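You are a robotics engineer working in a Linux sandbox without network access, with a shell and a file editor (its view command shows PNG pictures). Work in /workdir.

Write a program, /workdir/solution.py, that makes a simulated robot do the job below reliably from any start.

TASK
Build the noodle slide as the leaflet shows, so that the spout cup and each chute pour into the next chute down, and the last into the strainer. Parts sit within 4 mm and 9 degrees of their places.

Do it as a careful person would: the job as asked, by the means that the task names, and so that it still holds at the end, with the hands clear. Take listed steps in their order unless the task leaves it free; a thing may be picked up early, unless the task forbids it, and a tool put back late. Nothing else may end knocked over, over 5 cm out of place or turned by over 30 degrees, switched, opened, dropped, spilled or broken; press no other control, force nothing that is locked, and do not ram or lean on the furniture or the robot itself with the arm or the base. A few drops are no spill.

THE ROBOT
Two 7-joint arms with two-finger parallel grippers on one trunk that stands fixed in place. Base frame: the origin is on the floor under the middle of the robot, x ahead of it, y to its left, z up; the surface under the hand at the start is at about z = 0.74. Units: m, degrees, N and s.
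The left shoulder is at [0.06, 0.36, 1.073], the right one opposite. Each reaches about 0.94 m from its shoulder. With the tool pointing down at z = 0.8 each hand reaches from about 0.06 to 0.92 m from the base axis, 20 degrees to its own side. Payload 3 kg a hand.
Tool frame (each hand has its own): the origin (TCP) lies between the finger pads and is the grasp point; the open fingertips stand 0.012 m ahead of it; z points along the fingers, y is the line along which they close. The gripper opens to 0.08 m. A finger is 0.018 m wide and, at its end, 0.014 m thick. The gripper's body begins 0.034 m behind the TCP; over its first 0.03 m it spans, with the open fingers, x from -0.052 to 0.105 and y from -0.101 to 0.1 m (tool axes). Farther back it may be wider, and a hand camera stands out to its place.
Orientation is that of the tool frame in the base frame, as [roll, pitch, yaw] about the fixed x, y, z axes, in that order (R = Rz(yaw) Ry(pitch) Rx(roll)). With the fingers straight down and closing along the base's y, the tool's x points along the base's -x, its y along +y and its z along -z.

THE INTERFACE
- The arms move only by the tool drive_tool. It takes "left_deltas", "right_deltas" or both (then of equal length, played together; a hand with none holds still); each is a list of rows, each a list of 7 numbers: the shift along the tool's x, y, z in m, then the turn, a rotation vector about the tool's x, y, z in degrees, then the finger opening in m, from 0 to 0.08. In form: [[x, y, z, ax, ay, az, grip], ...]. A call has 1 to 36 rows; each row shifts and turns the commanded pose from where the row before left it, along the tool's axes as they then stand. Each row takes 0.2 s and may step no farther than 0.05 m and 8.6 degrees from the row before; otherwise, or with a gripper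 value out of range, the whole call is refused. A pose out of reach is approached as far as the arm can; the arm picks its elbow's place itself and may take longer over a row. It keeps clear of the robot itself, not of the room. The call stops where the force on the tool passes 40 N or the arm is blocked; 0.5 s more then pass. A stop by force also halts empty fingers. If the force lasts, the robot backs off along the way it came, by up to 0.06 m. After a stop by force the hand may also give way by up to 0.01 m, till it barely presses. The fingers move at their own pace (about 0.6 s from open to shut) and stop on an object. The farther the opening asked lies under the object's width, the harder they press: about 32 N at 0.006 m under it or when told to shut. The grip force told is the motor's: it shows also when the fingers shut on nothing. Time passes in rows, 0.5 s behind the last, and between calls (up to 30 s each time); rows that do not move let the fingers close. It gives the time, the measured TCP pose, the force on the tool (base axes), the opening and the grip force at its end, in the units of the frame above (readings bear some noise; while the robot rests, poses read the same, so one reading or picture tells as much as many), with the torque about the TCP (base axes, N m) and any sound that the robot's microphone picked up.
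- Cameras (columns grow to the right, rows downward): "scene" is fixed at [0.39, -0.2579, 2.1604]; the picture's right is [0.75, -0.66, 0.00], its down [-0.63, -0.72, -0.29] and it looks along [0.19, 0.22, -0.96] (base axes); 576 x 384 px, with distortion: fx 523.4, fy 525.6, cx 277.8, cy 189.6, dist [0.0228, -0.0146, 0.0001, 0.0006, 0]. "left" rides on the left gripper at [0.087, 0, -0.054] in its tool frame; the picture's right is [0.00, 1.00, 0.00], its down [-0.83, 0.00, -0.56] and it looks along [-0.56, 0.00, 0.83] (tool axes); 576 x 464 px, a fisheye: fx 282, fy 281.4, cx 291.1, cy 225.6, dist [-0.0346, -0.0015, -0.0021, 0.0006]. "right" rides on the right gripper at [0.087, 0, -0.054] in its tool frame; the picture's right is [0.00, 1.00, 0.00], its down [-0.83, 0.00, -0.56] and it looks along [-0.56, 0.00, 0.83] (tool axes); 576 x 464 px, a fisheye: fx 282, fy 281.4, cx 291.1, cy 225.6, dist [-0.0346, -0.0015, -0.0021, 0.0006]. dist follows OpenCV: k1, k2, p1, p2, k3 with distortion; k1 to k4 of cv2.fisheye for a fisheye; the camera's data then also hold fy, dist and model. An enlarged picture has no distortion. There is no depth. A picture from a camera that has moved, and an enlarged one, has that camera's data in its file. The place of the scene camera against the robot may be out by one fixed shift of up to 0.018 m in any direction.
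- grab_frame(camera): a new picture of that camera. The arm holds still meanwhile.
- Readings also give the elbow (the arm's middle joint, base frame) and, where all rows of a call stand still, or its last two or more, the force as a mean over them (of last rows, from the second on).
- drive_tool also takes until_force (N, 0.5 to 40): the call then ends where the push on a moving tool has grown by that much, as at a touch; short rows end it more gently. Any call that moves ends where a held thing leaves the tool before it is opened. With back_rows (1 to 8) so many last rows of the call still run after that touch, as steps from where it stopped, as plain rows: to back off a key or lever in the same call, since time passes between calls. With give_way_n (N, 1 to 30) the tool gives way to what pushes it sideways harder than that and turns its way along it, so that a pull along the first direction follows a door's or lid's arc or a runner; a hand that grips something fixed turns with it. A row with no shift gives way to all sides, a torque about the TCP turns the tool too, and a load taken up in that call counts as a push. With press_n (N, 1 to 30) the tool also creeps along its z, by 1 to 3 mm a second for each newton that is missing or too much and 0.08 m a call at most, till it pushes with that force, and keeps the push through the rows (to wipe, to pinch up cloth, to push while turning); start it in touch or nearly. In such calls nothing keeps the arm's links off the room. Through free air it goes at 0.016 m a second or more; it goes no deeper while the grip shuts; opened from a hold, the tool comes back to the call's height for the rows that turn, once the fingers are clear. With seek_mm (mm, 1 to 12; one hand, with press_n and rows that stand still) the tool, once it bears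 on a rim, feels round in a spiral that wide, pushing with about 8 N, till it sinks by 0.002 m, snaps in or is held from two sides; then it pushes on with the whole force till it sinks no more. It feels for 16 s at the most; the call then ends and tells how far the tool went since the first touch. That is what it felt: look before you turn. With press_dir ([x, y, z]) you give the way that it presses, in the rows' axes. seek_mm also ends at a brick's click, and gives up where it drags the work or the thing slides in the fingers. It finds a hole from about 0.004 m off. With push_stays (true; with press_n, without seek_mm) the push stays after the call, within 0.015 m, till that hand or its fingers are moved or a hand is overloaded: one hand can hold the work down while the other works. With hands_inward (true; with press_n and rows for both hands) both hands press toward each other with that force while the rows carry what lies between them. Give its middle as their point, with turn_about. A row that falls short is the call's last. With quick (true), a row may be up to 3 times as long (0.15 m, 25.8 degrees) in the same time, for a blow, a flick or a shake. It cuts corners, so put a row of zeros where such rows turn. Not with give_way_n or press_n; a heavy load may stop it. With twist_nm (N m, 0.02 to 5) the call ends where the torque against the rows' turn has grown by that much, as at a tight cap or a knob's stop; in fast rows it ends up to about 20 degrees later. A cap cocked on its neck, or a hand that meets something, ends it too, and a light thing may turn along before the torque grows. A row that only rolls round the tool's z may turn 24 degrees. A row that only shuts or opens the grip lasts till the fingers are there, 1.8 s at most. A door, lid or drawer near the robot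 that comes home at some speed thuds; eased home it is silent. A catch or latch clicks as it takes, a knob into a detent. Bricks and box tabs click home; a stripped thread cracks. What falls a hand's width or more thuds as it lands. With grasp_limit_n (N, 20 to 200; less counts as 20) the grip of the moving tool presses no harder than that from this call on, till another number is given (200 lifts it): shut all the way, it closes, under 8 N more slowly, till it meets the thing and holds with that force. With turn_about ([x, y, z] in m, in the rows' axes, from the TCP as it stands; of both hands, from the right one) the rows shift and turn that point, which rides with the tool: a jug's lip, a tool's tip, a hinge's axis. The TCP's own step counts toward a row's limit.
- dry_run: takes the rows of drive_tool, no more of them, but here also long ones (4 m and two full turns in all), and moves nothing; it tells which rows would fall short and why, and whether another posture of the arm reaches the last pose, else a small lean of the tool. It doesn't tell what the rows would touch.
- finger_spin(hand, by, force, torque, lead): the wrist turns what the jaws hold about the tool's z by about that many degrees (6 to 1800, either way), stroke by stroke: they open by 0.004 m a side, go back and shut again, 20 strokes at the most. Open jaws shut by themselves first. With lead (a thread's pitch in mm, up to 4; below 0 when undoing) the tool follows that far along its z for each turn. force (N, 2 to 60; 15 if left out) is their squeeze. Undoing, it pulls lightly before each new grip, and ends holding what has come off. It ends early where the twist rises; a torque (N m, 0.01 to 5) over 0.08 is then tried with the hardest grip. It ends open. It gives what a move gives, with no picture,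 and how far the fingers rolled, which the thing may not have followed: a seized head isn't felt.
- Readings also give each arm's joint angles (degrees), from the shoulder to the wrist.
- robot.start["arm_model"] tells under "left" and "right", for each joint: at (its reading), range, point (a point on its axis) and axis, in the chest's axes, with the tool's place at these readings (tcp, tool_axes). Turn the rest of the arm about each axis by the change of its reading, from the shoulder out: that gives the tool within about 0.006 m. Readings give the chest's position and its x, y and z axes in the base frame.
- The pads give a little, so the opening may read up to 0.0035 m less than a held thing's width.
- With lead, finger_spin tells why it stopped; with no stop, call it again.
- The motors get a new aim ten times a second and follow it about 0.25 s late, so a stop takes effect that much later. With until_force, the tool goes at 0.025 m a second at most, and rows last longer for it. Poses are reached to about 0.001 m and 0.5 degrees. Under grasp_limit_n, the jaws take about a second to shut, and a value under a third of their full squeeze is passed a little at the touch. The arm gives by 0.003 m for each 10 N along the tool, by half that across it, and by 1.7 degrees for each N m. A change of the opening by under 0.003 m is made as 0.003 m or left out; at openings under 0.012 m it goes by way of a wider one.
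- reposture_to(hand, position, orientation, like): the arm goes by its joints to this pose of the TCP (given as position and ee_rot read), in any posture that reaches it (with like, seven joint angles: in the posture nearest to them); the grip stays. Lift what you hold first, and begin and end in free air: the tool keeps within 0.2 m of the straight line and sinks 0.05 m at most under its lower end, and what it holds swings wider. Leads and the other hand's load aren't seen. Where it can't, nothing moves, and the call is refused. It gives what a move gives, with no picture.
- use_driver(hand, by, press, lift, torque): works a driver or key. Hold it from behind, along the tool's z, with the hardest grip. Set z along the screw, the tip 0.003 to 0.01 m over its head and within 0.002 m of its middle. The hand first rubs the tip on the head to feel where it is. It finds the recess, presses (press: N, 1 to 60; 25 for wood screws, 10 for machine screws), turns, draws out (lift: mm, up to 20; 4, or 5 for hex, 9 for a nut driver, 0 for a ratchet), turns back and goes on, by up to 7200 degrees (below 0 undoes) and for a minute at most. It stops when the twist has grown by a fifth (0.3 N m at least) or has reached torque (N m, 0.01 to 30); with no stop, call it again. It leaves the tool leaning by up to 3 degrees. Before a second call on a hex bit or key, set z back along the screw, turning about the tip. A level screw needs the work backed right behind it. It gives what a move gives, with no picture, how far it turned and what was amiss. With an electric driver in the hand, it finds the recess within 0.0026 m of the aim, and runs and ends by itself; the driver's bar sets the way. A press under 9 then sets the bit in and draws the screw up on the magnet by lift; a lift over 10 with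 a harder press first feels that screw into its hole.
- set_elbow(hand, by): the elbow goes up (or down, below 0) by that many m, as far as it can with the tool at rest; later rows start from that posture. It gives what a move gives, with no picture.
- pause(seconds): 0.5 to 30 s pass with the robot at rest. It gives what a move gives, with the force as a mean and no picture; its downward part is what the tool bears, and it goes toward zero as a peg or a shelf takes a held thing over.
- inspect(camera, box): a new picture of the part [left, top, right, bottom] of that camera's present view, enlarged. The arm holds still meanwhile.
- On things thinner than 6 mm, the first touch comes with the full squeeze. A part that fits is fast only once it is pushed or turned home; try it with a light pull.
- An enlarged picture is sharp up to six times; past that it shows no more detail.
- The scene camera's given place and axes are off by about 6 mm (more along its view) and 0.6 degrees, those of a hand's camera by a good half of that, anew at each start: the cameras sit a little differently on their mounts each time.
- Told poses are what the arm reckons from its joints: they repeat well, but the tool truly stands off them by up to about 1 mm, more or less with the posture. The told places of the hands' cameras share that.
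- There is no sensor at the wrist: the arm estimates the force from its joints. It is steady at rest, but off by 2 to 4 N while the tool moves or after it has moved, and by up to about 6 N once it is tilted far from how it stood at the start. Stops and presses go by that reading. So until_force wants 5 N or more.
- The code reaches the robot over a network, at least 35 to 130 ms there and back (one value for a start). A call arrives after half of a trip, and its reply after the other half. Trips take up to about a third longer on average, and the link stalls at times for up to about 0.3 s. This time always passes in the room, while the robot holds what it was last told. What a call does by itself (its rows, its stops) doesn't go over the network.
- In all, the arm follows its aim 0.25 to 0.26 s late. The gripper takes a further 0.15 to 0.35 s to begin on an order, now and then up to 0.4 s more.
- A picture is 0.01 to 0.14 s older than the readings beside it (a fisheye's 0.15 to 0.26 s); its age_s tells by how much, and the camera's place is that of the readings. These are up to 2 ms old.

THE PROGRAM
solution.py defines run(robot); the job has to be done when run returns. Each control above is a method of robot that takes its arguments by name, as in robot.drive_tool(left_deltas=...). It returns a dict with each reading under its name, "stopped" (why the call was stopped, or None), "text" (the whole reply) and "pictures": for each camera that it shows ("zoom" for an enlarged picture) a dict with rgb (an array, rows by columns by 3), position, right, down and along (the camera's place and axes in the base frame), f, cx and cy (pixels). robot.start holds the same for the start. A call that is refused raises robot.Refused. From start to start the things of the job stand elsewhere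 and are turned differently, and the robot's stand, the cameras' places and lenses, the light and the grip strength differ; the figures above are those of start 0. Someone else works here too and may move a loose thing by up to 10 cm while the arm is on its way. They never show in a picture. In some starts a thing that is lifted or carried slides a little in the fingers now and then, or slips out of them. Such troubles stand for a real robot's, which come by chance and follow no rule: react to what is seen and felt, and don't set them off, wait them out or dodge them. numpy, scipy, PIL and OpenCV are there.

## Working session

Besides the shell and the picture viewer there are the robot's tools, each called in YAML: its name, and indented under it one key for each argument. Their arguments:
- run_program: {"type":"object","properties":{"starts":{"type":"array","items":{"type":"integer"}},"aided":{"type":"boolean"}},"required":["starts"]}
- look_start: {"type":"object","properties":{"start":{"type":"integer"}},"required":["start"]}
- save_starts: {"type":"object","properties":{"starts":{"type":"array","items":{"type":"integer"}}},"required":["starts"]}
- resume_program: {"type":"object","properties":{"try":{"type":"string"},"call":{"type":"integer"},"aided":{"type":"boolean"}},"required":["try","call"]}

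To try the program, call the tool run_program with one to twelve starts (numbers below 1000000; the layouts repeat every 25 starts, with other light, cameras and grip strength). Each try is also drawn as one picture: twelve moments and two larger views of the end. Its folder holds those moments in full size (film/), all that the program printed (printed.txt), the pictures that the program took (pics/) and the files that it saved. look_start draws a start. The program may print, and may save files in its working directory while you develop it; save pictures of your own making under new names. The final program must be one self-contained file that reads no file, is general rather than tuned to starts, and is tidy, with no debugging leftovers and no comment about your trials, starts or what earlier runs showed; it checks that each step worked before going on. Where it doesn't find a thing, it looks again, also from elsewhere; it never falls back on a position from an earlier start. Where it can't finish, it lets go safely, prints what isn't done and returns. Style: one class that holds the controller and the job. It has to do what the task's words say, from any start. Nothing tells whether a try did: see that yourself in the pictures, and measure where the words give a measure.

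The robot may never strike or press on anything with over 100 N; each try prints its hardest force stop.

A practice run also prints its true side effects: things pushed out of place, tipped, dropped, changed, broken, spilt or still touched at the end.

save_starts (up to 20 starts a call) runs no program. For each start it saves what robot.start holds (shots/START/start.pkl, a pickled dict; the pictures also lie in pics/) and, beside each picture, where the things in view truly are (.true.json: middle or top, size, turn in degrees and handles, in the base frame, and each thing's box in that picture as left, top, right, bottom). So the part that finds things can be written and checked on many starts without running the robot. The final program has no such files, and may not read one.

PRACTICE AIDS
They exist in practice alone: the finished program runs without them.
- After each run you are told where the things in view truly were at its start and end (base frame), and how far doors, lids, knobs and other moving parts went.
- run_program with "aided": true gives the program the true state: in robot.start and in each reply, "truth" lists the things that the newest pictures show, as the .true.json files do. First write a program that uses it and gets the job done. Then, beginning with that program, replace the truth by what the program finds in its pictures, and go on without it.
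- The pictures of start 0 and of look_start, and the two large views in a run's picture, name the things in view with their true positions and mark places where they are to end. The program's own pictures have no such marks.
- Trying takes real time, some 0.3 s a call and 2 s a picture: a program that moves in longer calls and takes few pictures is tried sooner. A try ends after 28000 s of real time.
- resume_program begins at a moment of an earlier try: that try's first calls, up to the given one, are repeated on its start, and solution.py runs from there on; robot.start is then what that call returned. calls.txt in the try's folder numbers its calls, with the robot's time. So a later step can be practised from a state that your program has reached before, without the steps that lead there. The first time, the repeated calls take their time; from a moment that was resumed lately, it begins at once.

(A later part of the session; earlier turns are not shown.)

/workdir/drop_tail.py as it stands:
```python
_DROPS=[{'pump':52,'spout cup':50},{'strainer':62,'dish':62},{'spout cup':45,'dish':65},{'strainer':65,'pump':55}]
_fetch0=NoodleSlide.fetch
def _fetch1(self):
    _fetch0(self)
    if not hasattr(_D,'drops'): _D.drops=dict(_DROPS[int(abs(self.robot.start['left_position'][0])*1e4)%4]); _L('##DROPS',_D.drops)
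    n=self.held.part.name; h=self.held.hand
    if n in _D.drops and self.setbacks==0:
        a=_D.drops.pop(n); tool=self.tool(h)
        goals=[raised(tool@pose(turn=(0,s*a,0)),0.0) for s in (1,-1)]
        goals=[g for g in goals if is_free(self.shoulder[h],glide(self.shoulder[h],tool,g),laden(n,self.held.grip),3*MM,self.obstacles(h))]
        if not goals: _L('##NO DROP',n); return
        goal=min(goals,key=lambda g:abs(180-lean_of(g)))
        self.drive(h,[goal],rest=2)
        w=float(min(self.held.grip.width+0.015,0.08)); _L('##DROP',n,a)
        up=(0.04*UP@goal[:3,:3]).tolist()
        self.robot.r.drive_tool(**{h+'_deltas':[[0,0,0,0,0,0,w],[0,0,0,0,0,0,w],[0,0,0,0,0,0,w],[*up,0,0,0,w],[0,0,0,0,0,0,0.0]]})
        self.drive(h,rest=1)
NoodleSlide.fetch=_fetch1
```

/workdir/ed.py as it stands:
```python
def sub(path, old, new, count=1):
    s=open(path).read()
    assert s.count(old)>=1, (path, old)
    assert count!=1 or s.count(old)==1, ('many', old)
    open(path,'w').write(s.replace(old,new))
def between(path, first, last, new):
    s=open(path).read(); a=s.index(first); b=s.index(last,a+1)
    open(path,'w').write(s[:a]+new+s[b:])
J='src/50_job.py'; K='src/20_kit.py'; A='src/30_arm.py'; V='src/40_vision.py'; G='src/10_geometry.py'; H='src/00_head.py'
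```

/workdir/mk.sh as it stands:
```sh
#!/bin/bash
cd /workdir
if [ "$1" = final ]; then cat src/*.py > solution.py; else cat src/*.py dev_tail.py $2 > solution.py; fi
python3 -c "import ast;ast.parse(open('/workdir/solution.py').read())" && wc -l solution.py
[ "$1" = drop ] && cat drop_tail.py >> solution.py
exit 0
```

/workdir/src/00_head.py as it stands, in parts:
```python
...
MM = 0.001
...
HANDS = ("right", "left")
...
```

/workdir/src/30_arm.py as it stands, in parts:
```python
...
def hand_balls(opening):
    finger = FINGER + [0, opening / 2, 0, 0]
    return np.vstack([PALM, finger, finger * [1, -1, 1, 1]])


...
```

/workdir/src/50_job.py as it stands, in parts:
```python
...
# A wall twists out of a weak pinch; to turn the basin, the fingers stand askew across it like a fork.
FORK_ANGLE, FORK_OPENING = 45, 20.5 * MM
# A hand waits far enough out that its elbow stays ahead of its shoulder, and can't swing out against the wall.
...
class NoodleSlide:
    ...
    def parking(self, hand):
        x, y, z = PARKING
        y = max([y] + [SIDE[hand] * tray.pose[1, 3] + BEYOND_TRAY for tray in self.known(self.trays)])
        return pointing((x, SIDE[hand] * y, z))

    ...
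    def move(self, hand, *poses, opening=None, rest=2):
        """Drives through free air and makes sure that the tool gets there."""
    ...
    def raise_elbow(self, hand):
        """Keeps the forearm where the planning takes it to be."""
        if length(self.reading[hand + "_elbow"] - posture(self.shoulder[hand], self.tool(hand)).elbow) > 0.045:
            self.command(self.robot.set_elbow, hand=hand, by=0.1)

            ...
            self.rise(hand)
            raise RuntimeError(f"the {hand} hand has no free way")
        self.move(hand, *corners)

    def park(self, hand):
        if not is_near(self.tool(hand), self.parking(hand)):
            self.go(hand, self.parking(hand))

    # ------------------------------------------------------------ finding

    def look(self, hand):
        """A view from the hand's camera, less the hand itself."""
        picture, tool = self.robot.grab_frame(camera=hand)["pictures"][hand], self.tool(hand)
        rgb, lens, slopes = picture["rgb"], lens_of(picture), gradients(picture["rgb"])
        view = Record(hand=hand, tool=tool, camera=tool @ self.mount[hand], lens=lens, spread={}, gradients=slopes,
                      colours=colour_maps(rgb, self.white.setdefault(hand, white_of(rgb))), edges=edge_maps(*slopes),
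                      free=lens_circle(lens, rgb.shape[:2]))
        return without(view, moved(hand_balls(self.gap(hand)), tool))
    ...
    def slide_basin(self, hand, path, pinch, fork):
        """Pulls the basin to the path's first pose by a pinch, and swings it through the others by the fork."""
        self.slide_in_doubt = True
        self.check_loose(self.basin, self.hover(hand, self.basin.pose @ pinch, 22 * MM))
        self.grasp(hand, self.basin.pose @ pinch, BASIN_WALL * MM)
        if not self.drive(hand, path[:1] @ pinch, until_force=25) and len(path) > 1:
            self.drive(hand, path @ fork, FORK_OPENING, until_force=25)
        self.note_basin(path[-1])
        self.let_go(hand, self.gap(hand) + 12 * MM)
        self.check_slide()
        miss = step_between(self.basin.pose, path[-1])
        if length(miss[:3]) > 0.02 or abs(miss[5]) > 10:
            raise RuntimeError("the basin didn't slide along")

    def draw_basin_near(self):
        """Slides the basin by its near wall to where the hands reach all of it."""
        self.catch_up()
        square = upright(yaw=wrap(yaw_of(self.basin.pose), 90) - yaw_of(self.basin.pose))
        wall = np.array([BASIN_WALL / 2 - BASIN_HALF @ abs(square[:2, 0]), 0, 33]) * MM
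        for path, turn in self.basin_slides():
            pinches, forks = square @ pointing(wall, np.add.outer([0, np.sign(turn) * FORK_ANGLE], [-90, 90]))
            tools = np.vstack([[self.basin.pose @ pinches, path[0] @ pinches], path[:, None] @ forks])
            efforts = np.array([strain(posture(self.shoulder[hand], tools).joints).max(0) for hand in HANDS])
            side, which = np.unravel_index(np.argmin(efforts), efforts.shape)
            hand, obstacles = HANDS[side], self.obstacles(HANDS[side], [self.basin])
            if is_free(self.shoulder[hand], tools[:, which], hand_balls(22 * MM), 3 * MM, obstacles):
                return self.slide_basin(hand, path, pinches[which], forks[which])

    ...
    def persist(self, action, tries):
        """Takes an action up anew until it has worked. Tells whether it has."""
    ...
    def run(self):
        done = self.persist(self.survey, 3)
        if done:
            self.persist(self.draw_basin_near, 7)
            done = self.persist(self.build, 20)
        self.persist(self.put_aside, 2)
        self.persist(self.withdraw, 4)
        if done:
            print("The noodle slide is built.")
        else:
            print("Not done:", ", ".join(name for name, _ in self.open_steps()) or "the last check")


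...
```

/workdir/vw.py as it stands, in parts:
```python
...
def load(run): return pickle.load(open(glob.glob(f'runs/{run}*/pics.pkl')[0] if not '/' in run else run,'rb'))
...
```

View /workdir/shots/128/pics/000_scene.png

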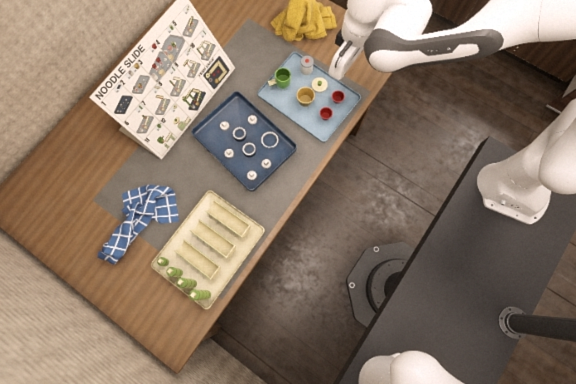

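save_starts:
  starts: [200,201,202,203,204,205,206,207,208,209,210,211,212,213,214,215,216,217,218,219]

```text
shots/200: start.pkl, pics/000_scene.true.json, pics/000_right.true.json, pics/000_left.true.json
shots/201: start.pkl, pics/000_scene.true.json, pics/000_right.true.json, pics/000_left.true.json
shots/202: start.pkl, pics/000_scene.true.json, pics/000_right.true.json, pics/000_left.true.json
shots/203: start.pkl, pics/000_scene.true.json, pics/000_right.true.json, pics/000_left.true.json
shots/204: start.pkl, pics/000_scene.true.json, pics/000_right.true.json, pics/000_left.true.json
shots/205: start.pkl, pics/000_scene.true.json, pics/000_right.true.json, pics/000_left.true.json
shots/206: start.pkl, pics/000_scene.true.json, pics/000_right.true.json, pics/000_left.true.json
shots/207: start.pkl, pics/000_scene.true.json, pics/000_right.true.json, pics/000_left.true.json
shots/208: start.pkl, pics/000_scene.true.json, pics/000_right.true.json, pics/000_left.true.json
shots/209: start.pkl, pics/000_scene.true.json, pics/000_right.true.json, pics/000_left.true.json
shots/210: start.pkl, pics/000_scene.true.json, pics/000_right.true.json, pics/000_left.true.json
shots/211: start.pkl, pics/000_scene.true.json, pics/000_right.true.json, pics/000_left.true.json
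shots/212: start.pkl, pics/000_scene.true.json, pics/000_right.true.json, pics/000_left.true.json
shots/213: start.pkl, pics/000_scene.true.json, pics/000_right.true.json, pics/000_left.true.json
shots/214: start.pkl, pics/000_scene.true.json, pics/000_right.true.json, pics/000_left.true.json
shots/215: start.pkl, pics/000_scene.true.json, pics/000_right.true.json, pics/000_left.true.json
shots/216: start.pkl, pics/000_scene.true.json, pics/000_right.true.json, pics/000_left.true.json
shots/217: start.pkl, pics/000_scene.true.json, pics/000_right.true.json, pics/000_left.true.json
shots/218: start.pkl, pics/000_scene.true.json, pics/000_right.true.json, pics/000_left.true.json
shots/219: start.pkl, pics/000_scene.true.json, pics/000_right.true.json, pics/000_left.true.json
```

save_starts:
  starts: [220,221,222,223,224,225,226,227,228,229,230,231,232,233,234,235,236,237,238,239]

```text
shots/220: start.pkl, pics/000_scene.true.json, pics/000_right.true.json, pics/000_left.true.json
shots/221: start.pkl, pics/000_scene.true.json, pics/000_right.true.json, pics/000_left.true.json
shots/222: start.pkl, pics/000_scene.true.json, pics/000_right.true.json, pics/000_left.true.json
shots/223: start.pkl, pics/000_scene.true.json, pics/000_right.true.json, pics/000_left.true.json
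shots/224: start.pkl, pics/000_scene.true.json, pics/000_right.true.json, pics/000_left.true.json
shots/225: start.pkl, pics/000_scene.true.json, pics/000_right.true.json, pics/000_left.true.json
shots/226: start.pkl, pics/000_scene.true.json, pics/000_right.true.json, pics/000_left.true.json
shots/227: start.pkl, pics/000_scene.true.json, pics/000_right.true.json, pics/000_left.true.json
shots/228: start.pkl, pics/000_scene.true.json, pics/000_right.true.json, pics/000_left.true.json
shots/229: start.pkl, pics/000_scene.true.json, pics/000_right.true.json, pics/000_left.true.json
shots/230: start.pkl, pics/000_scene.true.json, pics/000_right.true.json, pics/000_left.true.json
shots/231: start.pkl, pics/000_scene.true.json, pics/000_right.true.json, pics/000_left.true.json
shots/232: start.pkl, pics/000_scene.true.json, pics/000_right.true.json, pics/000_left.true.json
shots/233: start.pkl, pics/000_scene.true.json, pics/000_right.true.json, pics/000_left.true.json
shots/234: start.pkl, pics/000_scene.true.json, pics/000_right.true.json, pics/000_left.true.json
shots/235: start.pkl, pics/000_scene.true.json, pics/000_right.true.json, pics/000_left.true.json
shots/236: start.pkl, pics/000_scene.true.json, pics/000_right.true.json, pics/000_left.true.json
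shots/237: start.pkl, pics/000_scene.true.json, pics/000_right.true.json, pics/000_left.true.json
shots/238: start.pkl, pics/000_scene.true.json, pics/000_right.true.json, pics/000_left.true.json
shots/239: start.pkl, pics/000_scene.true.json, pics/000_right.true.json, pics/000_left.true.json
```

save_starts:
  starts: [240,241,242,243,244,245,246,247,248,249,250,251,252,253,254,255,256,257,258,259]

```text
shots/240: start.pkl, pics/000_scene.true.json, pics/000_right.true.json, pics/000_left.true.json
shots/241: start.pkl, pics/000_scene.true.json, pics/000_right.true.json, pics/000_left.true.json
shots/242: start.pkl, pics/000_scene.true.json, pics/000_right.true.json, pics/000_left.true.json
shots/243: start.pkl, pics/000_scene.true.json, pics/000_right.true.json, pics/000_left.true.json
shots/244: start.pkl, pics/000_scene.true.json, pics/000_right.true.json, pics/000_left.true.json
shots/245: start.pkl, pics/000_scene.true.json, pics/000_right.true.json, pics/000_left.true.json
shots/246: start.pkl, pics/000_scene.true.json, pics/000_right.true.json, pics/000_left.true.json
shots/247: start.pkl, pics/000_scene.true.json, pics/000_right.true.json, pics/000_left.true.json
shots/248: start.pkl, pics/000_scene.true.json, pics/000_right.true.json, pics/000_left.true.json
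shots/249: start.pkl, pics/000_scene.true.json, pics/000_right.true.json, pics/000_left.true.json
shots/250: start.pkl, pics/000_scene.true.json, pics/000_right.true.json, pics/000_left.true.json
shots/251: start.pkl, pics/000_scene.true.json, pics/000_right.true.json, pics/000_left.true.json
shots/252: start.pkl, pics/000_scene.true.json, pics/000_right.true.json, pics/000_left.true.json
shots/253: start.pkl, pics/000_scene.true.json, pics/000_right.true.json, pics/000_left.true.json
shots/254: start.pkl, pics/000_scene.true.json, pics/000_right.true.json, pics/000_left.true.json
shots/255: start.pkl, pics/000_scene.true.json, pics/000_right.true.json, pics/000_left.true.json
shots/256: start.pkl, pics/000_scene.true.json, pics/000_right.true.json, pics/000_left.true.json
shots/257: start.pkl, pics/000_scene.true.json, pics/000_right.true.json, pics/000_left.true.json
shots/258: start.pkl, pics/000_scene.true.json, pics/000_right.true.json, pics/000_left.true.json
shots/259: start.pkl, pics/000_scene.true.json, pics/000_right.true.json, pics/000_left.true.json
```

```bash
cd /workdir && df -h . | tail -1; cat > t33.py <<'EOF'
import pickle,glob,numpy as np
n=0
for f in sorted(glob.glob('shots/*/start.pkl'),key=lambda f:int(f.split('/')[1])):
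    st=pickle.load(open(f,'rb')); n+=1
    for h,s in (('left',1),('right',-1)):
        p=st[h+'_position']; r=np.round(st[h+'_ee_rot'])
        if not(0.43<p[0]<0.68 and 0.09<s*p[1]<0.38 and 0.97<p[2]<1.1) or abs(abs(r)-[180,0,180]).max()>1: print(f,h,p,r,st[h+'_joint angles'],st[h+'_elbow'],st[h+'_gripper_width'])
print(n)
EOF
python3 t33.py
```

```text
/dev/vda        252G  5.3G   76G   7% /
shots/1/start.pkl right [0.4066, -0.0575, 1.0772] [180.   0. 180.] [31.5, -15.5, 9.0, 134.4, 2.8, 60.9, 38.9] [0.0481, -0.352, 1.3988] 0.0801
shots/128/start.pkl left [0.2743, 0.5812, 1.0832] [180.   0. 180.] [-43.7, -45.6, -1.9, 156.9, -1.5, 68.6, -44.6] [-0.063, 0.246, 1.3529] 0.08
shots/210/start.pkl right [0.3236, -0.6861, 0.9869] [ 180.    0. -180.] [-52.1, -15.1, 1.1, 148.9, 0.4, 46.3, -51.4] [0.0589, -0.3571, 1.4] 0.0799
shots/212/start.pkl right [0.4785, -0.0794, 1.0531] [-180.    0. -180.] [28.3, -6.3, 5.5, 128.6, 0.7, 57.6, 33.3] [0.098, -0.331, 1.3962] 0.0801
shots/213/start.pkl right [0.4209, -0.3068, 1.0426] [180.  -0. 180.] [3.4, -30.9, 4.9, 153.3, 3.1, 57.6, 6.0] [-0.032, -0.3579, 1.3859] 0.08
shots/214/start.pkl right [0.4536, -0.7315, 0.9855] [-180.    0.  180.] [-42.0, 4.8, -1.4, 126.1, 0.3, 49.0, -43.4] [0.139, -0.434, 1.381] 0.0801
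shots/227/start.pkl left [0.2714, 0.584, 1.0036] [-180.    0.  180.] [-1.5, -54.5, -46.5, 163.0, -39.9, 67.0, -14.9] [-0.1659, 0.4139, 1.303] 0.0801
shots/251/start.pkl right [0.4786, -0.0791, 1.0076] [-180.    0.  180.] [29.4, -2.9, 4.4, 132.0, 0.3, 51.0, 33.7] [0.1141, -0.3219, 1.393] 0.0799
shots/257/start.pkl left [0.5454, 0.4001, 1.0638] [ 180.    0. -180.] [-6.2, -9.8, 1.5, 130.9, 0.3, 58.9, -5.0] [0.088, 0.3612, 1.3979] 0.08
86
```

```bash
cd /workdir && cat > e5.py <<'EOF'
from ed import *
sub(J,'FORK_ANGLE, FORK_OPENING = 45, 20.5 * MM','FORK_ANGLE, WALL_OPENING = 45, 22 * MM')
sub(J,'self.basin.pose @ pinch, 22 * MM))','self.basin.pose @ pinch, WALL_OPENING))')
sub(J,'path @ fork, FORK_OPENING','path @ fork, WALL_OPENING')
sub(J,'hand_balls(22 * MM)','hand_balls(WALL_OPENING)')
sub(J,'''    # ------------------------------------------------------------ finding
''','''    def come_forward(self):
        """Takes the hands from where they start, above all things but maybe close to a wall, straight to parking."""
        for hand in HANDS:
            self.move(hand, self.parking(hand))
            self.raise_elbow(hand)

    # ------------------------------------------------------------ finding
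''')
sub(J,'done = self.persist(self.survey, 3)','done = self.persist(self.come_forward, 3) and self.persist(self.survey, 3)')
EOF
python3 e5.py; ./mk.sh drop; python3 - <<'EOF'
import pickle
for s in (227,210,214,128):
    st=pickle.load(open(f'/workdir/shots/{s}/start.pkl','rb')); print(s,int(abs(st['left_position'][0])*1e4)%4)
EOF
```

```text
1765 solution.py
227 1
210 2
214 3
128 3
```

run_program:
  starts: [227,210,214,128]
  aided: true

```text
start 227: the program ran to its end; ended at 173 s after 76 calls; force stops 0; side effects: tee is still touched; picture: runs/037_start227/film.png
truly, at the start (base frame, m): noodle basin middle [0.767, 0.012, 0.756], turned -87.0 degrees; shortest pillar middle [0.73, 0.473, 0.769], turned 3.0 degrees; short pillar middle [0.674, 0.471, 0.793], turned 3.0 degrees; tall pillar middle [0.618, 0.468, 0.818], turned 3.0 degrees; tallest pillar middle [0.562, 0.466, 0.836], turned 3.0 degrees; bamboo chute middle [0.654, 0.249, 0.77], turned 3.0 degrees; bamboo chute middle [0.651, 0.324, 0.77], turned 3.0 degrees; bamboo chute middle [0.647, 0.4, 0.77], turned 3.0 degrees; spout cup middle [0.819, -0.221, 0.775], turned -52.0 degrees; spout cup lid middle [0.726, -0.326, 0.756], turned 91.0 degrees; water pump middle [0.816, -0.342, 0.771], turned -56.0 degrees; noodle strainer middle [0.65, -0.212, 0.764], turned -27.0 degrees; relish dish middle [0.567, -0.231, 0.757], turned 93.0 degrees; relish dish middle [0.616, -0.322, 0.757], turned -177.0 degrees; blue tray middle [0.695, -0.27, 0.747], turned -90.0 degrees; yellow t-shirt middle [0.885, -0.508, 0.772], its own corners (two of the hem, then the upper outer ends) [[0.879, -0.429, 0.741], [0.888, -0.502, 0.741], [0.786, -0.557, 0.741], [0.961, -0.454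, 0.741]], the middle of its top edge [0.861, -0.592, 0.745], 20% lying open
truly, at the end (base frame, m): noodle basin middle [0.633, 0.011, 0.756], turned -87.0 degrees; shortest pillar middle [0.73, 0.473, 0.769], turned 3.0 degrees; short pillar middle [0.674, 0.471, 0.793], turned 3.0 degrees; tall pillar middle [0.618, 0.468, 0.818], turned 3.0 degrees; tallest pillar middle [0.562, 0.466, 0.836], turned 3.0 degrees; bamboo chute middle [0.654, 0.249, 0.77], turned 3.0 degrees; bamboo chute middle [0.651, 0.324, 0.77], turned 3.0 degrees; bamboo chute middle [0.647, 0.4, 0.77], turned 3.0 degrees; spout cup middle [0.819, -0.221, 0.775], turned -52.0 degrees; spout cup lid middle [0.726, -0.326, 0.756], turned 91.0 degrees; water pump middle [0.632, 0.121, 0.78], turned -90.0 degrees; noodle strainer middle [0.651, -0.214, 0.77], turned 13.0 degrees; relish dish middle [0.567, -0.231, 0.757], turned 93.0 degrees; relish dish middle [0.616, -0.322, 0.757], turned -177.0 degrees; yellow t-shirt middle [0.885, -0.507, 0.766], its own corners (two of the hem, then the upper outer ends) [[0.879, -0.429, 0.741], [0.887, -0.498, 0.741], [0.786, -0.557, 0.741], [0.961, -0.454, 0.741]], the middle of its top edge [0.861, -0.593, 0.745], 20% lying open; blue tray middle [0.695, -0.27, 0.747], turned -90.0 degrees
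Trouble: the strainer slipped out of the fingers.
Trouble: the grip has to be planned anew.
CRASH KeyError('yaw')
VERDICT ['strainer 293mm 0/78', 'dish 291mm 0/0', 'dish 226mm 0/0']

start 210: the program ran to its end; ended at 539 s after 226 calls; force stops 0; side effects: none; picture: runs/037_start210/film.png
truly, at the start (base frame, m): noodle basin middle [0.796, -0.132, 0.756], turned 178.0 degrees; shortest pillar middle [0.789, 0.33, 0.769], turned 1.0 degrees; short pillar middle [0.733, 0.329, 0.793], turned 1.0 degrees; tall pillar middle [0.677, 0.328, 0.818], turned 1.0 degrees; tallest pillar middle [0.621, 0.328, 0.836], turned 1.0 degrees; bamboo chute middle [0.706, 0.108, 0.77], turned 1.0 degrees; bamboo chute middle [0.705, 0.184, 0.77], turned 1.0 degrees; bamboo chute middle [0.704, 0.26, 0.77], turned 1.0 degrees; spout cup middle [0.85, -0.424, 0.775], turned 142.0 degrees; spout cup lid middle [0.728, -0.463, 0.756], turned 164.0 degrees; water pump middle [0.934, -0.513, 0.768], turned -4.0 degrees; noodle strainer middle [0.729, -0.368, 0.764], turned -101.0 degrees; relish dish middle [0.618, -0.395, 0.757], turned -170.0 degrees; relish dish middle [0.657, -0.476, 0.757], turned 76.0 degrees; cream tray middle [0.706, 0.214, 0.747], turned 1.0 degrees
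truly, at the end (base frame, m): noodle basin middle [0.716, -0.093, 0.756], turned 178.0 degrees; shortest pillar middle [0.681, -0.017, 0.777], turned 178.0 degrees; short pillar middle [0.626, -0.097, 0.801], turned 177.0 degrees; tall pillar middle [0.708, -0.159, 0.826], turned 177.0 degrees; tallest pillar middle [0.621, 0.328, 0.836], turned 1.0 degrees; bamboo chute middle [0.706, 0.108, 0.77], turned 1.0 degrees; bamboo chute middle [0.68, -0.017, 0.813], turned -2.0 degrees; bamboo chute middle [0.626, -0.098, 0.862], turned 87.0 degrees; spout cup middle [0.762, -0.435, 0.768], turned 146.0 degrees; spout cup lid middle [0.722, -0.467, 0.756], turned 163.0 degrees; water pump middle [0.826, -0.102, 0.78], turned 87.0 degrees; noodle strainer middle [0.777, -0.032, 0.766], turned -148.0 degrees; relish dish middle [0.69, -0.087, 0.777], turned 92.0 degrees; relish dish middle [0.753, -0.107, 0.777], turned -91.0 degrees; cream tray middle [0.706, 0.214, 0.747], turned 1.0 degrees; blue tray middle [0.748, -0.412, 0.747], turned -106.0 degrees
Trouble: the spout cup slipped out of the fingers.
Trouble: the spout cup isn't to be seen.
Trouble: there is no way to bring the chute to its seat.
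Not done: chute, tallest pillar, spout cup, lid
VERDICT ['chute 114mm -91/0', 'tallest pillar 529mm 3/0', 'spout cup 350mm -32/63']

start 214: the program ran to its end; ended at 414 s after 201 calls; force stops 0; side effects: none; picture: runs/037_start214/film.png
truly, at the start (base frame, m): noodle basin middle [0.835, -0.036, 0.756], turned -94.0 degrees; shortest pillar middle [0.785, 0.423, 0.769], turned -2.0 degrees; short pillar middle [0.729, 0.425, 0.793], turned -2.0 degrees; tall pillar middle [0.673, 0.427, 0.818], turned -2.0 degrees; tallest pillar middle [0.617, 0.429, 0.836], turned -2.0 degrees; bamboo chute middle [0.691, 0.205, 0.77], turned -2.0 degrees; bamboo chute middle [0.694, 0.281, 0.77], turned -2.0 degrees; bamboo chute middle [0.697, 0.357, 0.77], turned -2.0 degrees; spout cup middle [0.845, -0.273, 0.775], turned -90.0 degrees; spout cup lid middle [0.716, -0.396, 0.756], turned -74.0 degrees; water pump middle [0.832, -0.373, 0.771], turned 172.0 degrees; noodle strainer middle [0.72, -0.284, 0.764], turned -92.0 degrees; relish dish middle [0.645, -0.275, 0.757], turned 180.0 degrees; relish dish middle [0.645, -0.365, 0.757], turned 180.0 degrees; cream tray middle [0.697, 0.311, 0.747], turned -2.0 degrees
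truly, at the end (base frame, m): noodle basin middle [0.682, -0.036, 0.756], turned -94.0 degrees; shortest pillar middle [0.604, -0.068, 0.777], turned -94.0 degrees; short pillar middle [0.683, -0.126, 0.801], turned 177.0 degrees; tall pillar middle [0.747, -0.046, 0.826], turned 176.0 degrees; tallest pillar middle [0.755, 0.065, 0.844], turned -94.0 degrees; bamboo chute middle [0.604, -0.07, 0.813], turned 86.0 degrees; bamboo chute middle [0.685, -0.127, 0.862], turned 176.0 degrees; bamboo chute middle [0.748, -0.044, 0.911], turned -95.0 degrees; spout cup middle [0.754, 0.052, 0.953], turned -95.0 degrees; spout cup lid middle [0.756, 0.065, 0.989], turned -171.0 degrees; water pump middle [0.694, 0.074, 0.779], turned -98.0 degrees; noodle strainer middle [0.621, 0.027, 0.766], turned -77.0 degrees; relish dish middle [0.697, 0.001, 0.777], turned 77.0 degrees; relish dish middle [0.677, -0.061, 0.777], turned 148.0 degrees; cream tray middle [0.697, 0.311, 0.747], turned -2.0 degrees; blue tray middle [0.745, -0.32, 0.747], turned -90.0 degrees
The noodle slide is built.
VERDICT ok

start 128: the program ran to its end; ended at 192 s after 70 calls; force stops 0; side effects: none; picture: runs/037_start128/film.png
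truly, at the start (base frame, m): noodle basin middle [0.827, -0.001, 0.756], turned -9.0 degrees; shortest pillar middle [0.789, 0.465, 0.769], turned 0.0 degrees; short pillar middle [0.733, 0.465, 0.793], turned 0.0 degrees; tall pillar middle [0.677, 0.465, 0.818], turned 0.0 degrees; tallest pillar middle [0.621, 0.465, 0.836], turned 0.0 degrees; bamboo chute middle [0.703, 0.244, 0.77], turned 0.0 degrees; bamboo chute middle [0.703, 0.32, 0.77], turned 0.0 degrees; bamboo chute middle [0.703, 0.396, 0.77], turned 0.0 degrees; spout cup middle [0.853, -0.244, 0.775], turned 54.0 degrees; spout cup lid middle [0.737, -0.323, 0.756], turned 177.0 degrees; water pump middle [0.811, -0.351, 0.771], turned 150.0 degrees; noodle strainer middle [0.745, -0.246, 0.764], turned 79.0 degrees; relish dish middle [0.654, -0.237, 0.757], turned 122.0 degrees; relish dish middle [0.655, -0.313, 0.757], turned 107.0 degrees; blue tray middle [0.745, -0.268, 0.747], turned -93.0 degrees
truly, at the end (base frame, m): noodle basin middle [0.735, 0.051, 0.756], turned 22.0 degrees; shortest pillar middle [0.787, 0.468, 0.769], turned 0.0 degrees; short pillar middle [0.731, 0.468, 0.793], turned 0.0 degrees; tallest pillar middle [0.619, 0.468, 0.836], turned 0.0 degrees; bamboo chute middle [0.702, 0.247, 0.77], turned 0.0 degrees; bamboo chute middle [0.702, 0.323, 0.77], turned 0.0 degrees; bamboo chute middle [0.701, 0.399, 0.77], turned 0.0 degrees; spout cup middle [0.853, -0.244, 0.775], turned 54.0 degrees; spout cup lid middle [0.737, -0.323, 0.756], turned 177.0 degrees; water pump middle [0.631, 0.014, 0.78], turned -161.0 degrees; noodle strainer middle [0.744, -0.241, 0.77], turned 39.0 degrees; relish dish middle [0.654, -0.237, 0.757], turned 122.0 degrees; relish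 dish middle [0.655, -0.313, 0.757], turned 107.0 degrees; cream tray middle [0.703, 0.353, 0.747], turned 0.0 degrees; blue tray middle [0.745, -0.268, 0.747], turned -93.0 degrees; yellow t-shirt middle [0.936, -0.508, 0.772], its own corners (two of the hem, then the upper outer ends) [[0.929, -0.429, 0.741], [0.938, -0.501, 0.741], [0.836, -0.557, 0.741], [1.011, -0.453, 0.741]], the middle of its top edge [0.911, -0.592, 0.745], 20% lying open
Trouble: the strainer slipped out of the fingers.
Trouble: there is no way to bring the strainer to its seat.
Not done: strainer, dish, dish, shortest pillar, chute, short pillar, chute, tall pillar, chute, tallest pillar, spout cup, lid
VERDICT ['strainer 215mm 0/78', 'dish 288mm 0/0', 'dish 313mm 0/0']
```

```bash
cd /workdir && ls && wc -l src/*.py && cat mk.sh && cat dev_tail.py
```

```text
X1.pkl
X2.pkl
body.py
colours.py
dev_tail.py
devlib.py
dims.py
drop_tail.py
e1.py
e2.py
e3.py
e4.py
e5.py
e6.py
e7.py
ed.py
exp.py
fit1.py
fit2.py
lg.sh
lib0.py
mk.sh
montage.py
pics
r1.txt
r2.txt
r3.txt
refit.py
runs
shots
showstore.py
solution.py
src
src_old
src_old2
src_old3
src_old4
src_old5
src_old6
start0
t1.py
t10.py
t11.py
t12.py
t13.py
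t14.py
t15.py
t16.py
t17.py
t18.py
t19.py
t2.py
t20.py
t21.py
t22.py
t23.py
t24.py
t25.py
t26.py
t27.py
t28.py
t29.py
t3.py
t30.py
t31.py
t32.py
t33.py
t4.py
t5.py
t6.py
t7.py
t8.py
t8b.py
t8c.py
t9.py
tools.py
tplan.py
tplan0.py
truths.py
v
vw.py
   26 src/00_head.py
  249 src/10_geometry.py
  129 src/20_kit.py
  171 src/30_arm.py
  374 src/40_vision.py
  703 src/50_job.py
 1652 total
#!/bin/bash
cd /workdir
if [ "$1" = final ]; then cat src/*.py > solution.py; else cat src/*.py dev_tail.py $2 > solution.py; fi
python3 -c "import ast;ast.parse(open('/workdir/solution.py').read())" && wc -l solution.py
[ "$1" = drop ] && cat drop_tail.py >> solution.py
exit 0


# ======================= DEV ONLY
import pickle as _pk, time as _t, traceback as _tb, functools as _ft
np.set_printoptions(precision=1, suppress=True, linewidth=220)
_NAMES={'noodle basin':'basin','bamboo chute':'chute','spout cup lid':'lid','water pump':'pump','noodle strainer':'strainer','relish dish':'dish','noodle slide leaflet':'leaflet'}
_D=Record(truth=[],log=open('log.txt','w'),pics=[],job=None,calls=0,clock=0,depth=0)
_T0=_t.time()
def _L(*a):
    print('%4d %6.1f %5.0f'%(_D.calls,_D.clock,_t.time()-_T0),' '*_D.depth,*a,file=_D.log,flush=True)
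def _true(name,near):
    best=None
    for x in _D.truth or []:
        if _NAMES.get(x['name'],x['name'])==name and 'centre' in x:
            yaw=x['yaw']+(90 if name in('blue tray','leaflet') else 0); o={'chute':-0.0014,'spout cup':0.0128,'leaflet':0.048}.get(name,0)
            a=upright([x['centre'][0]-o*np.cos(np.radians(yaw)),x['centre'][1]-o*np.sin(np.radians(yaw)),x['foot_top_z'][0]],yaw)
            d=length(place_of(a)-place_of(near))
            if best is None or d<best[0]: best=(d,a,x)
    return best
def _err(name,at):
    b=_true(name,at)
    if not b: return 'no truth'
    mid=apply(at,model(name).middle*[0,0,1])[0]; e=mid-place_of(b[1]); e[2]=at[2,3]-b[1][2,3]
    return 'err %s yaw %.1f lean %.1f/%s'%(e*1000,wrap(yaw_of(at)-yaw_of(b[1]),KINDS[name].period or 90) if KINDS[name].period or name=='pump' else 0,lean_of(at),b[2].get('tilt'))
def _watch(old,out):
    j=_D.job; held=None
    if j.held:
        h=j.held.hand; at=pose(out[h+'_position']); at[:3,:3]=Rotation.from_euler('xyz',out[h+'_ee_rot'],degrees=True).as_matrix()
        t=_true(j.held.part.name,at@inverse(j.held.grip.tool))
        if t and t[0]<0.08:
            held=t[2]; rel=apply(inverse(at),held['centre'])[0]*1000
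            if getattr(_D,'rel',None) is None or _D.rel[0] is not j.held: _D.rel=(j.held,rel)
            elif length(rel-_D.rel[1])>2.5: _L('!!SLID',held['name'],rel-_D.rel[1],'tilt',held.get('tilt'),'z',held['foot_top_z'][0]); _D.rel=(j.held,rel)
    for x in _D.truth:
        if x is held or 'centre' not in x: continue
        c=[y for y in old or [] if y['name']==x['name'] and 'centre' in y]
        if not c or len(c)<sum(y['name']==x['name'] for y in _D.truth): continue
        y=min(c,key=lambda y:length(np.subtract(y['centre'],x['centre']))); d=np.subtract(x['centre'],y['centre'])*1000
        if length(d)>4 or abs(x.get('tilt',0)-y.get('tilt',0))>5: _L('!!MOVED',x['name'],d,'to',x['centre'],'yaw',y['yaw'],x['yaw'],'tilt',x.get('tilt'),'foot',x['foot_top_z'][0],[(h,out[h+'_position']) for h in HANDS])
class _Rob:
    def __init__(s,r): s.r=r; s.start=r.start; s.Refused=r.Refused; _D.truth=r.start.get('truth')
    def __getattr__(s,n):
        def f(**k):
            out=getattr(s.r,n)(**k); _D.calls+=1; _D.clock=out.get('clock',_D.clock)
            if out.get('truth') is not None:
                _old=_D.truth; _D.truth=out['truth']
                if 'clock' in out: _watch(_old,out)
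            if n=='grab_frame':
                p=dict(out['pictures'][k['camera']]); p['rgb']=cv2.imencode('.png',p['rgb'])[1]
                _D.pics.append(dict(cam=k['camera'],pic=p,truth=out.get('truth'),call=_D.calls,state=_state()))
                _L('PIC',len(_D.pics)-1,k['camera'])
            elif n=='drive_tool':
                h='left' if 'left_deltas' in k else 'right'; o={a:b for a,b in k.items() if 'deltas' not in a and a!='press_dir'}
                extra=[l for l in out['text'].split('\n') if l.strip() and not l.startswith(('left_','right_','chest','clock'))]
                j=_D.job; at=pose(out[h+'_position']); at[:3,:3]=Rotation.from_euler('xyz',out[h+'_ee_rot'],degrees=True).as_matrix()
                dj=np.array(out[h+'_joint angles'])-posture(j.shoulder[h],at).joints
                if o or out['stopped'] or abs(dj).max()>45 or (h=='left' and j.things[2].pose is not None and out['left_elbow'][1]>j.things[2].pose[1,3]+0.19) or any('sound' in l.lower() for l in extra): _L('drive',h,len(k[h+'_deltas']),o,np.array(out[h+'_position'])*1000,'F',np.array(out[h+'_ft_force']),'w',out[h+'_gripper_width'],'N',out[h+'_finger_force'],'stop:',out['stopped'] and ('force' if 'as much as was asked' in out['stopped'] else out['stopped']),[l for l in extra if 'sound' in l.lower()], ('DJ',dj,out[h+'_joint angles']) if abs(dj).max()>45 else '',('ELBOW',out['left_elbow']) if h=='left' and j.things[2].pose is not None and out['left_elbow'][1]>j.things[2].pose[1,3]+0.19 else '')
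            else: _L(n,k,out['stopped'])
            return out
        return f
def _state():
    j=_D.job
    d={k:v for k,v in vars(j).items() if k not in('robot','reading')}
    d['reading']={k:v for k,v in j.reading.items() if k not in('pictures','text','truth','arm_model')}
    return _pk.dumps(d)
def _wrap(name,after=None):
    f=getattr(NoodleSlide,name)
    def g(self,*a,**k):
        t0=_t.process_time(); _D.depth+=1
        try: r=f(self,*a,**k)
        except Exception as e:
            _D.depth-=1; _L(name,'RAISES',repr(e)); raise
        _D.depth-=1
        _L(name,after(self,a,r) if after else '','cpu %.1f'%(_t.process_time()-t0)); return r
    setattr(NoodleSlide,name,g)
_best_fit=best_fit; _examine=examine
def _show(tag,name,expected,m): _L(' ',tag,name,'like %.2f share %.2f'%(m.likeness,m.share),'step',step_between(expected,m.pose)*[1e3,1e3,1e3,1,1,1],_err(name,m.pose))
def best_fit(name,expected,views,others,plays,pivot=None):
    m=_best_fit(name,expected,views,others,plays,pivot); _show('fit%d'%len(views),name,expected,m); return m
def examine(name,at,views,others):
    m=_examine(name,at,views,others)
    if len(views)==1: _show('exam',name,at,m)
    return m
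def _way(s,a,w):
    return w and '%s %s final=%s effort %.1f tilt %.0f open %.0f/%.0f along %.0f'%(w.part.name,w.hand,w.final,w.effort,(180-lean_of(w.grip.tool))*np.sign(-w.grip.tool[2,0]),w.grip.opening*1000,w.grip.width*1000,w.grip.tool[0,3]*1000)
_wrap('plan',_way)
_wrap('find',lambda s,a,r:(a[0].name,r and (np.round(place_of(a[0].pose),3).tolist(),_err(a[0].name,a[0].pose))))
_wrap('calibrate',lambda s,a,r:(len(a[0]),[place_of(m)*1e3 for m in s.mount.values()],_err('basin',s.basin.pose)))
_wrap('slide_basin',lambda s,a,r:(a[0],place_of(a[1][-1]).tolist(),yaw_of(a[1][-1]),_err('basin',s.basin.pose))); _wrap('plan_clearing',lambda s,a,r:r.part.name)
_wrap('lower',lambda s,a,r:'twist %s gap %.1f'%(r,1000*(s.held.part.pose[2,3]-a[0][2,3]))+' '+_err(s.held.part.name,a[0]))
_wrap('fetch',lambda s,a,r:'w %.1f '%(1000*s.reading[s.held.hand+'_gripper_width'])+_err(s.held.part.name,s.held.part.pose))
_wrap('deliver',lambda s,a,r:'==== open %d'%len(s.open_steps())); _wrap('look_for',lambda s,a,r:a[0].name)
_wrap('check_slide'); _wrap('withdraw'); _wrap('draw_basin_near'); _wrap('survey'); _wrap('put_aside')
def _verdict():
    T=[]
    for t in [_D.job.robot.r.grab_frame(camera='scene').get('truth')]+[p['truth'] for p in _D.pics[:-4:-1]]:
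        T+=[x for x in t or [] if 'centre' in x and not any(y['name']==x['name'] and length(np.subtract(y['centre'],x['centre']))<0.02 for y in T)]
    if not T: return
    _D.truth=T; b=_true('basin',pose())[1]; out=[]
    for name,seat in STEPS:
        t=_true(name,b@seat)
        if not t: out.append(name+' unseen'); continue
        e=place_of(t[1])-place_of(b@seat); y=wrap(yaw_of(t[1])-yaw_of(b@seat),KINDS[name].period or 90) if KINDS[name].period or name=='pump' else 0
        _L('END',name,e*1000,'yaw',y,'tilt',t[2].get('tilt'))
        if length(e)>0.003 or abs(y)>6 or t[2].get('tilt',0)>4: out.append('%s %.0fmm %.0f/%s'%(name,length(e)*1000,y,t[2].get('tilt')))
    print('VERDICT',out[:3] or 'ok')
def run(robot):
    _D.job=j=NoodleSlide(_Rob(robot))
    try: j.run()
    except Exception as e: _L(_tb.format_exc()); print('CRASH',repr(e))
    _pk.dump(_D.pics,open('pics.pkl','wb'))
    _verdict()
    _L('wall %.0f'%(_t.time()-_T0),'cpu %.0f'%_t.process_time())
```

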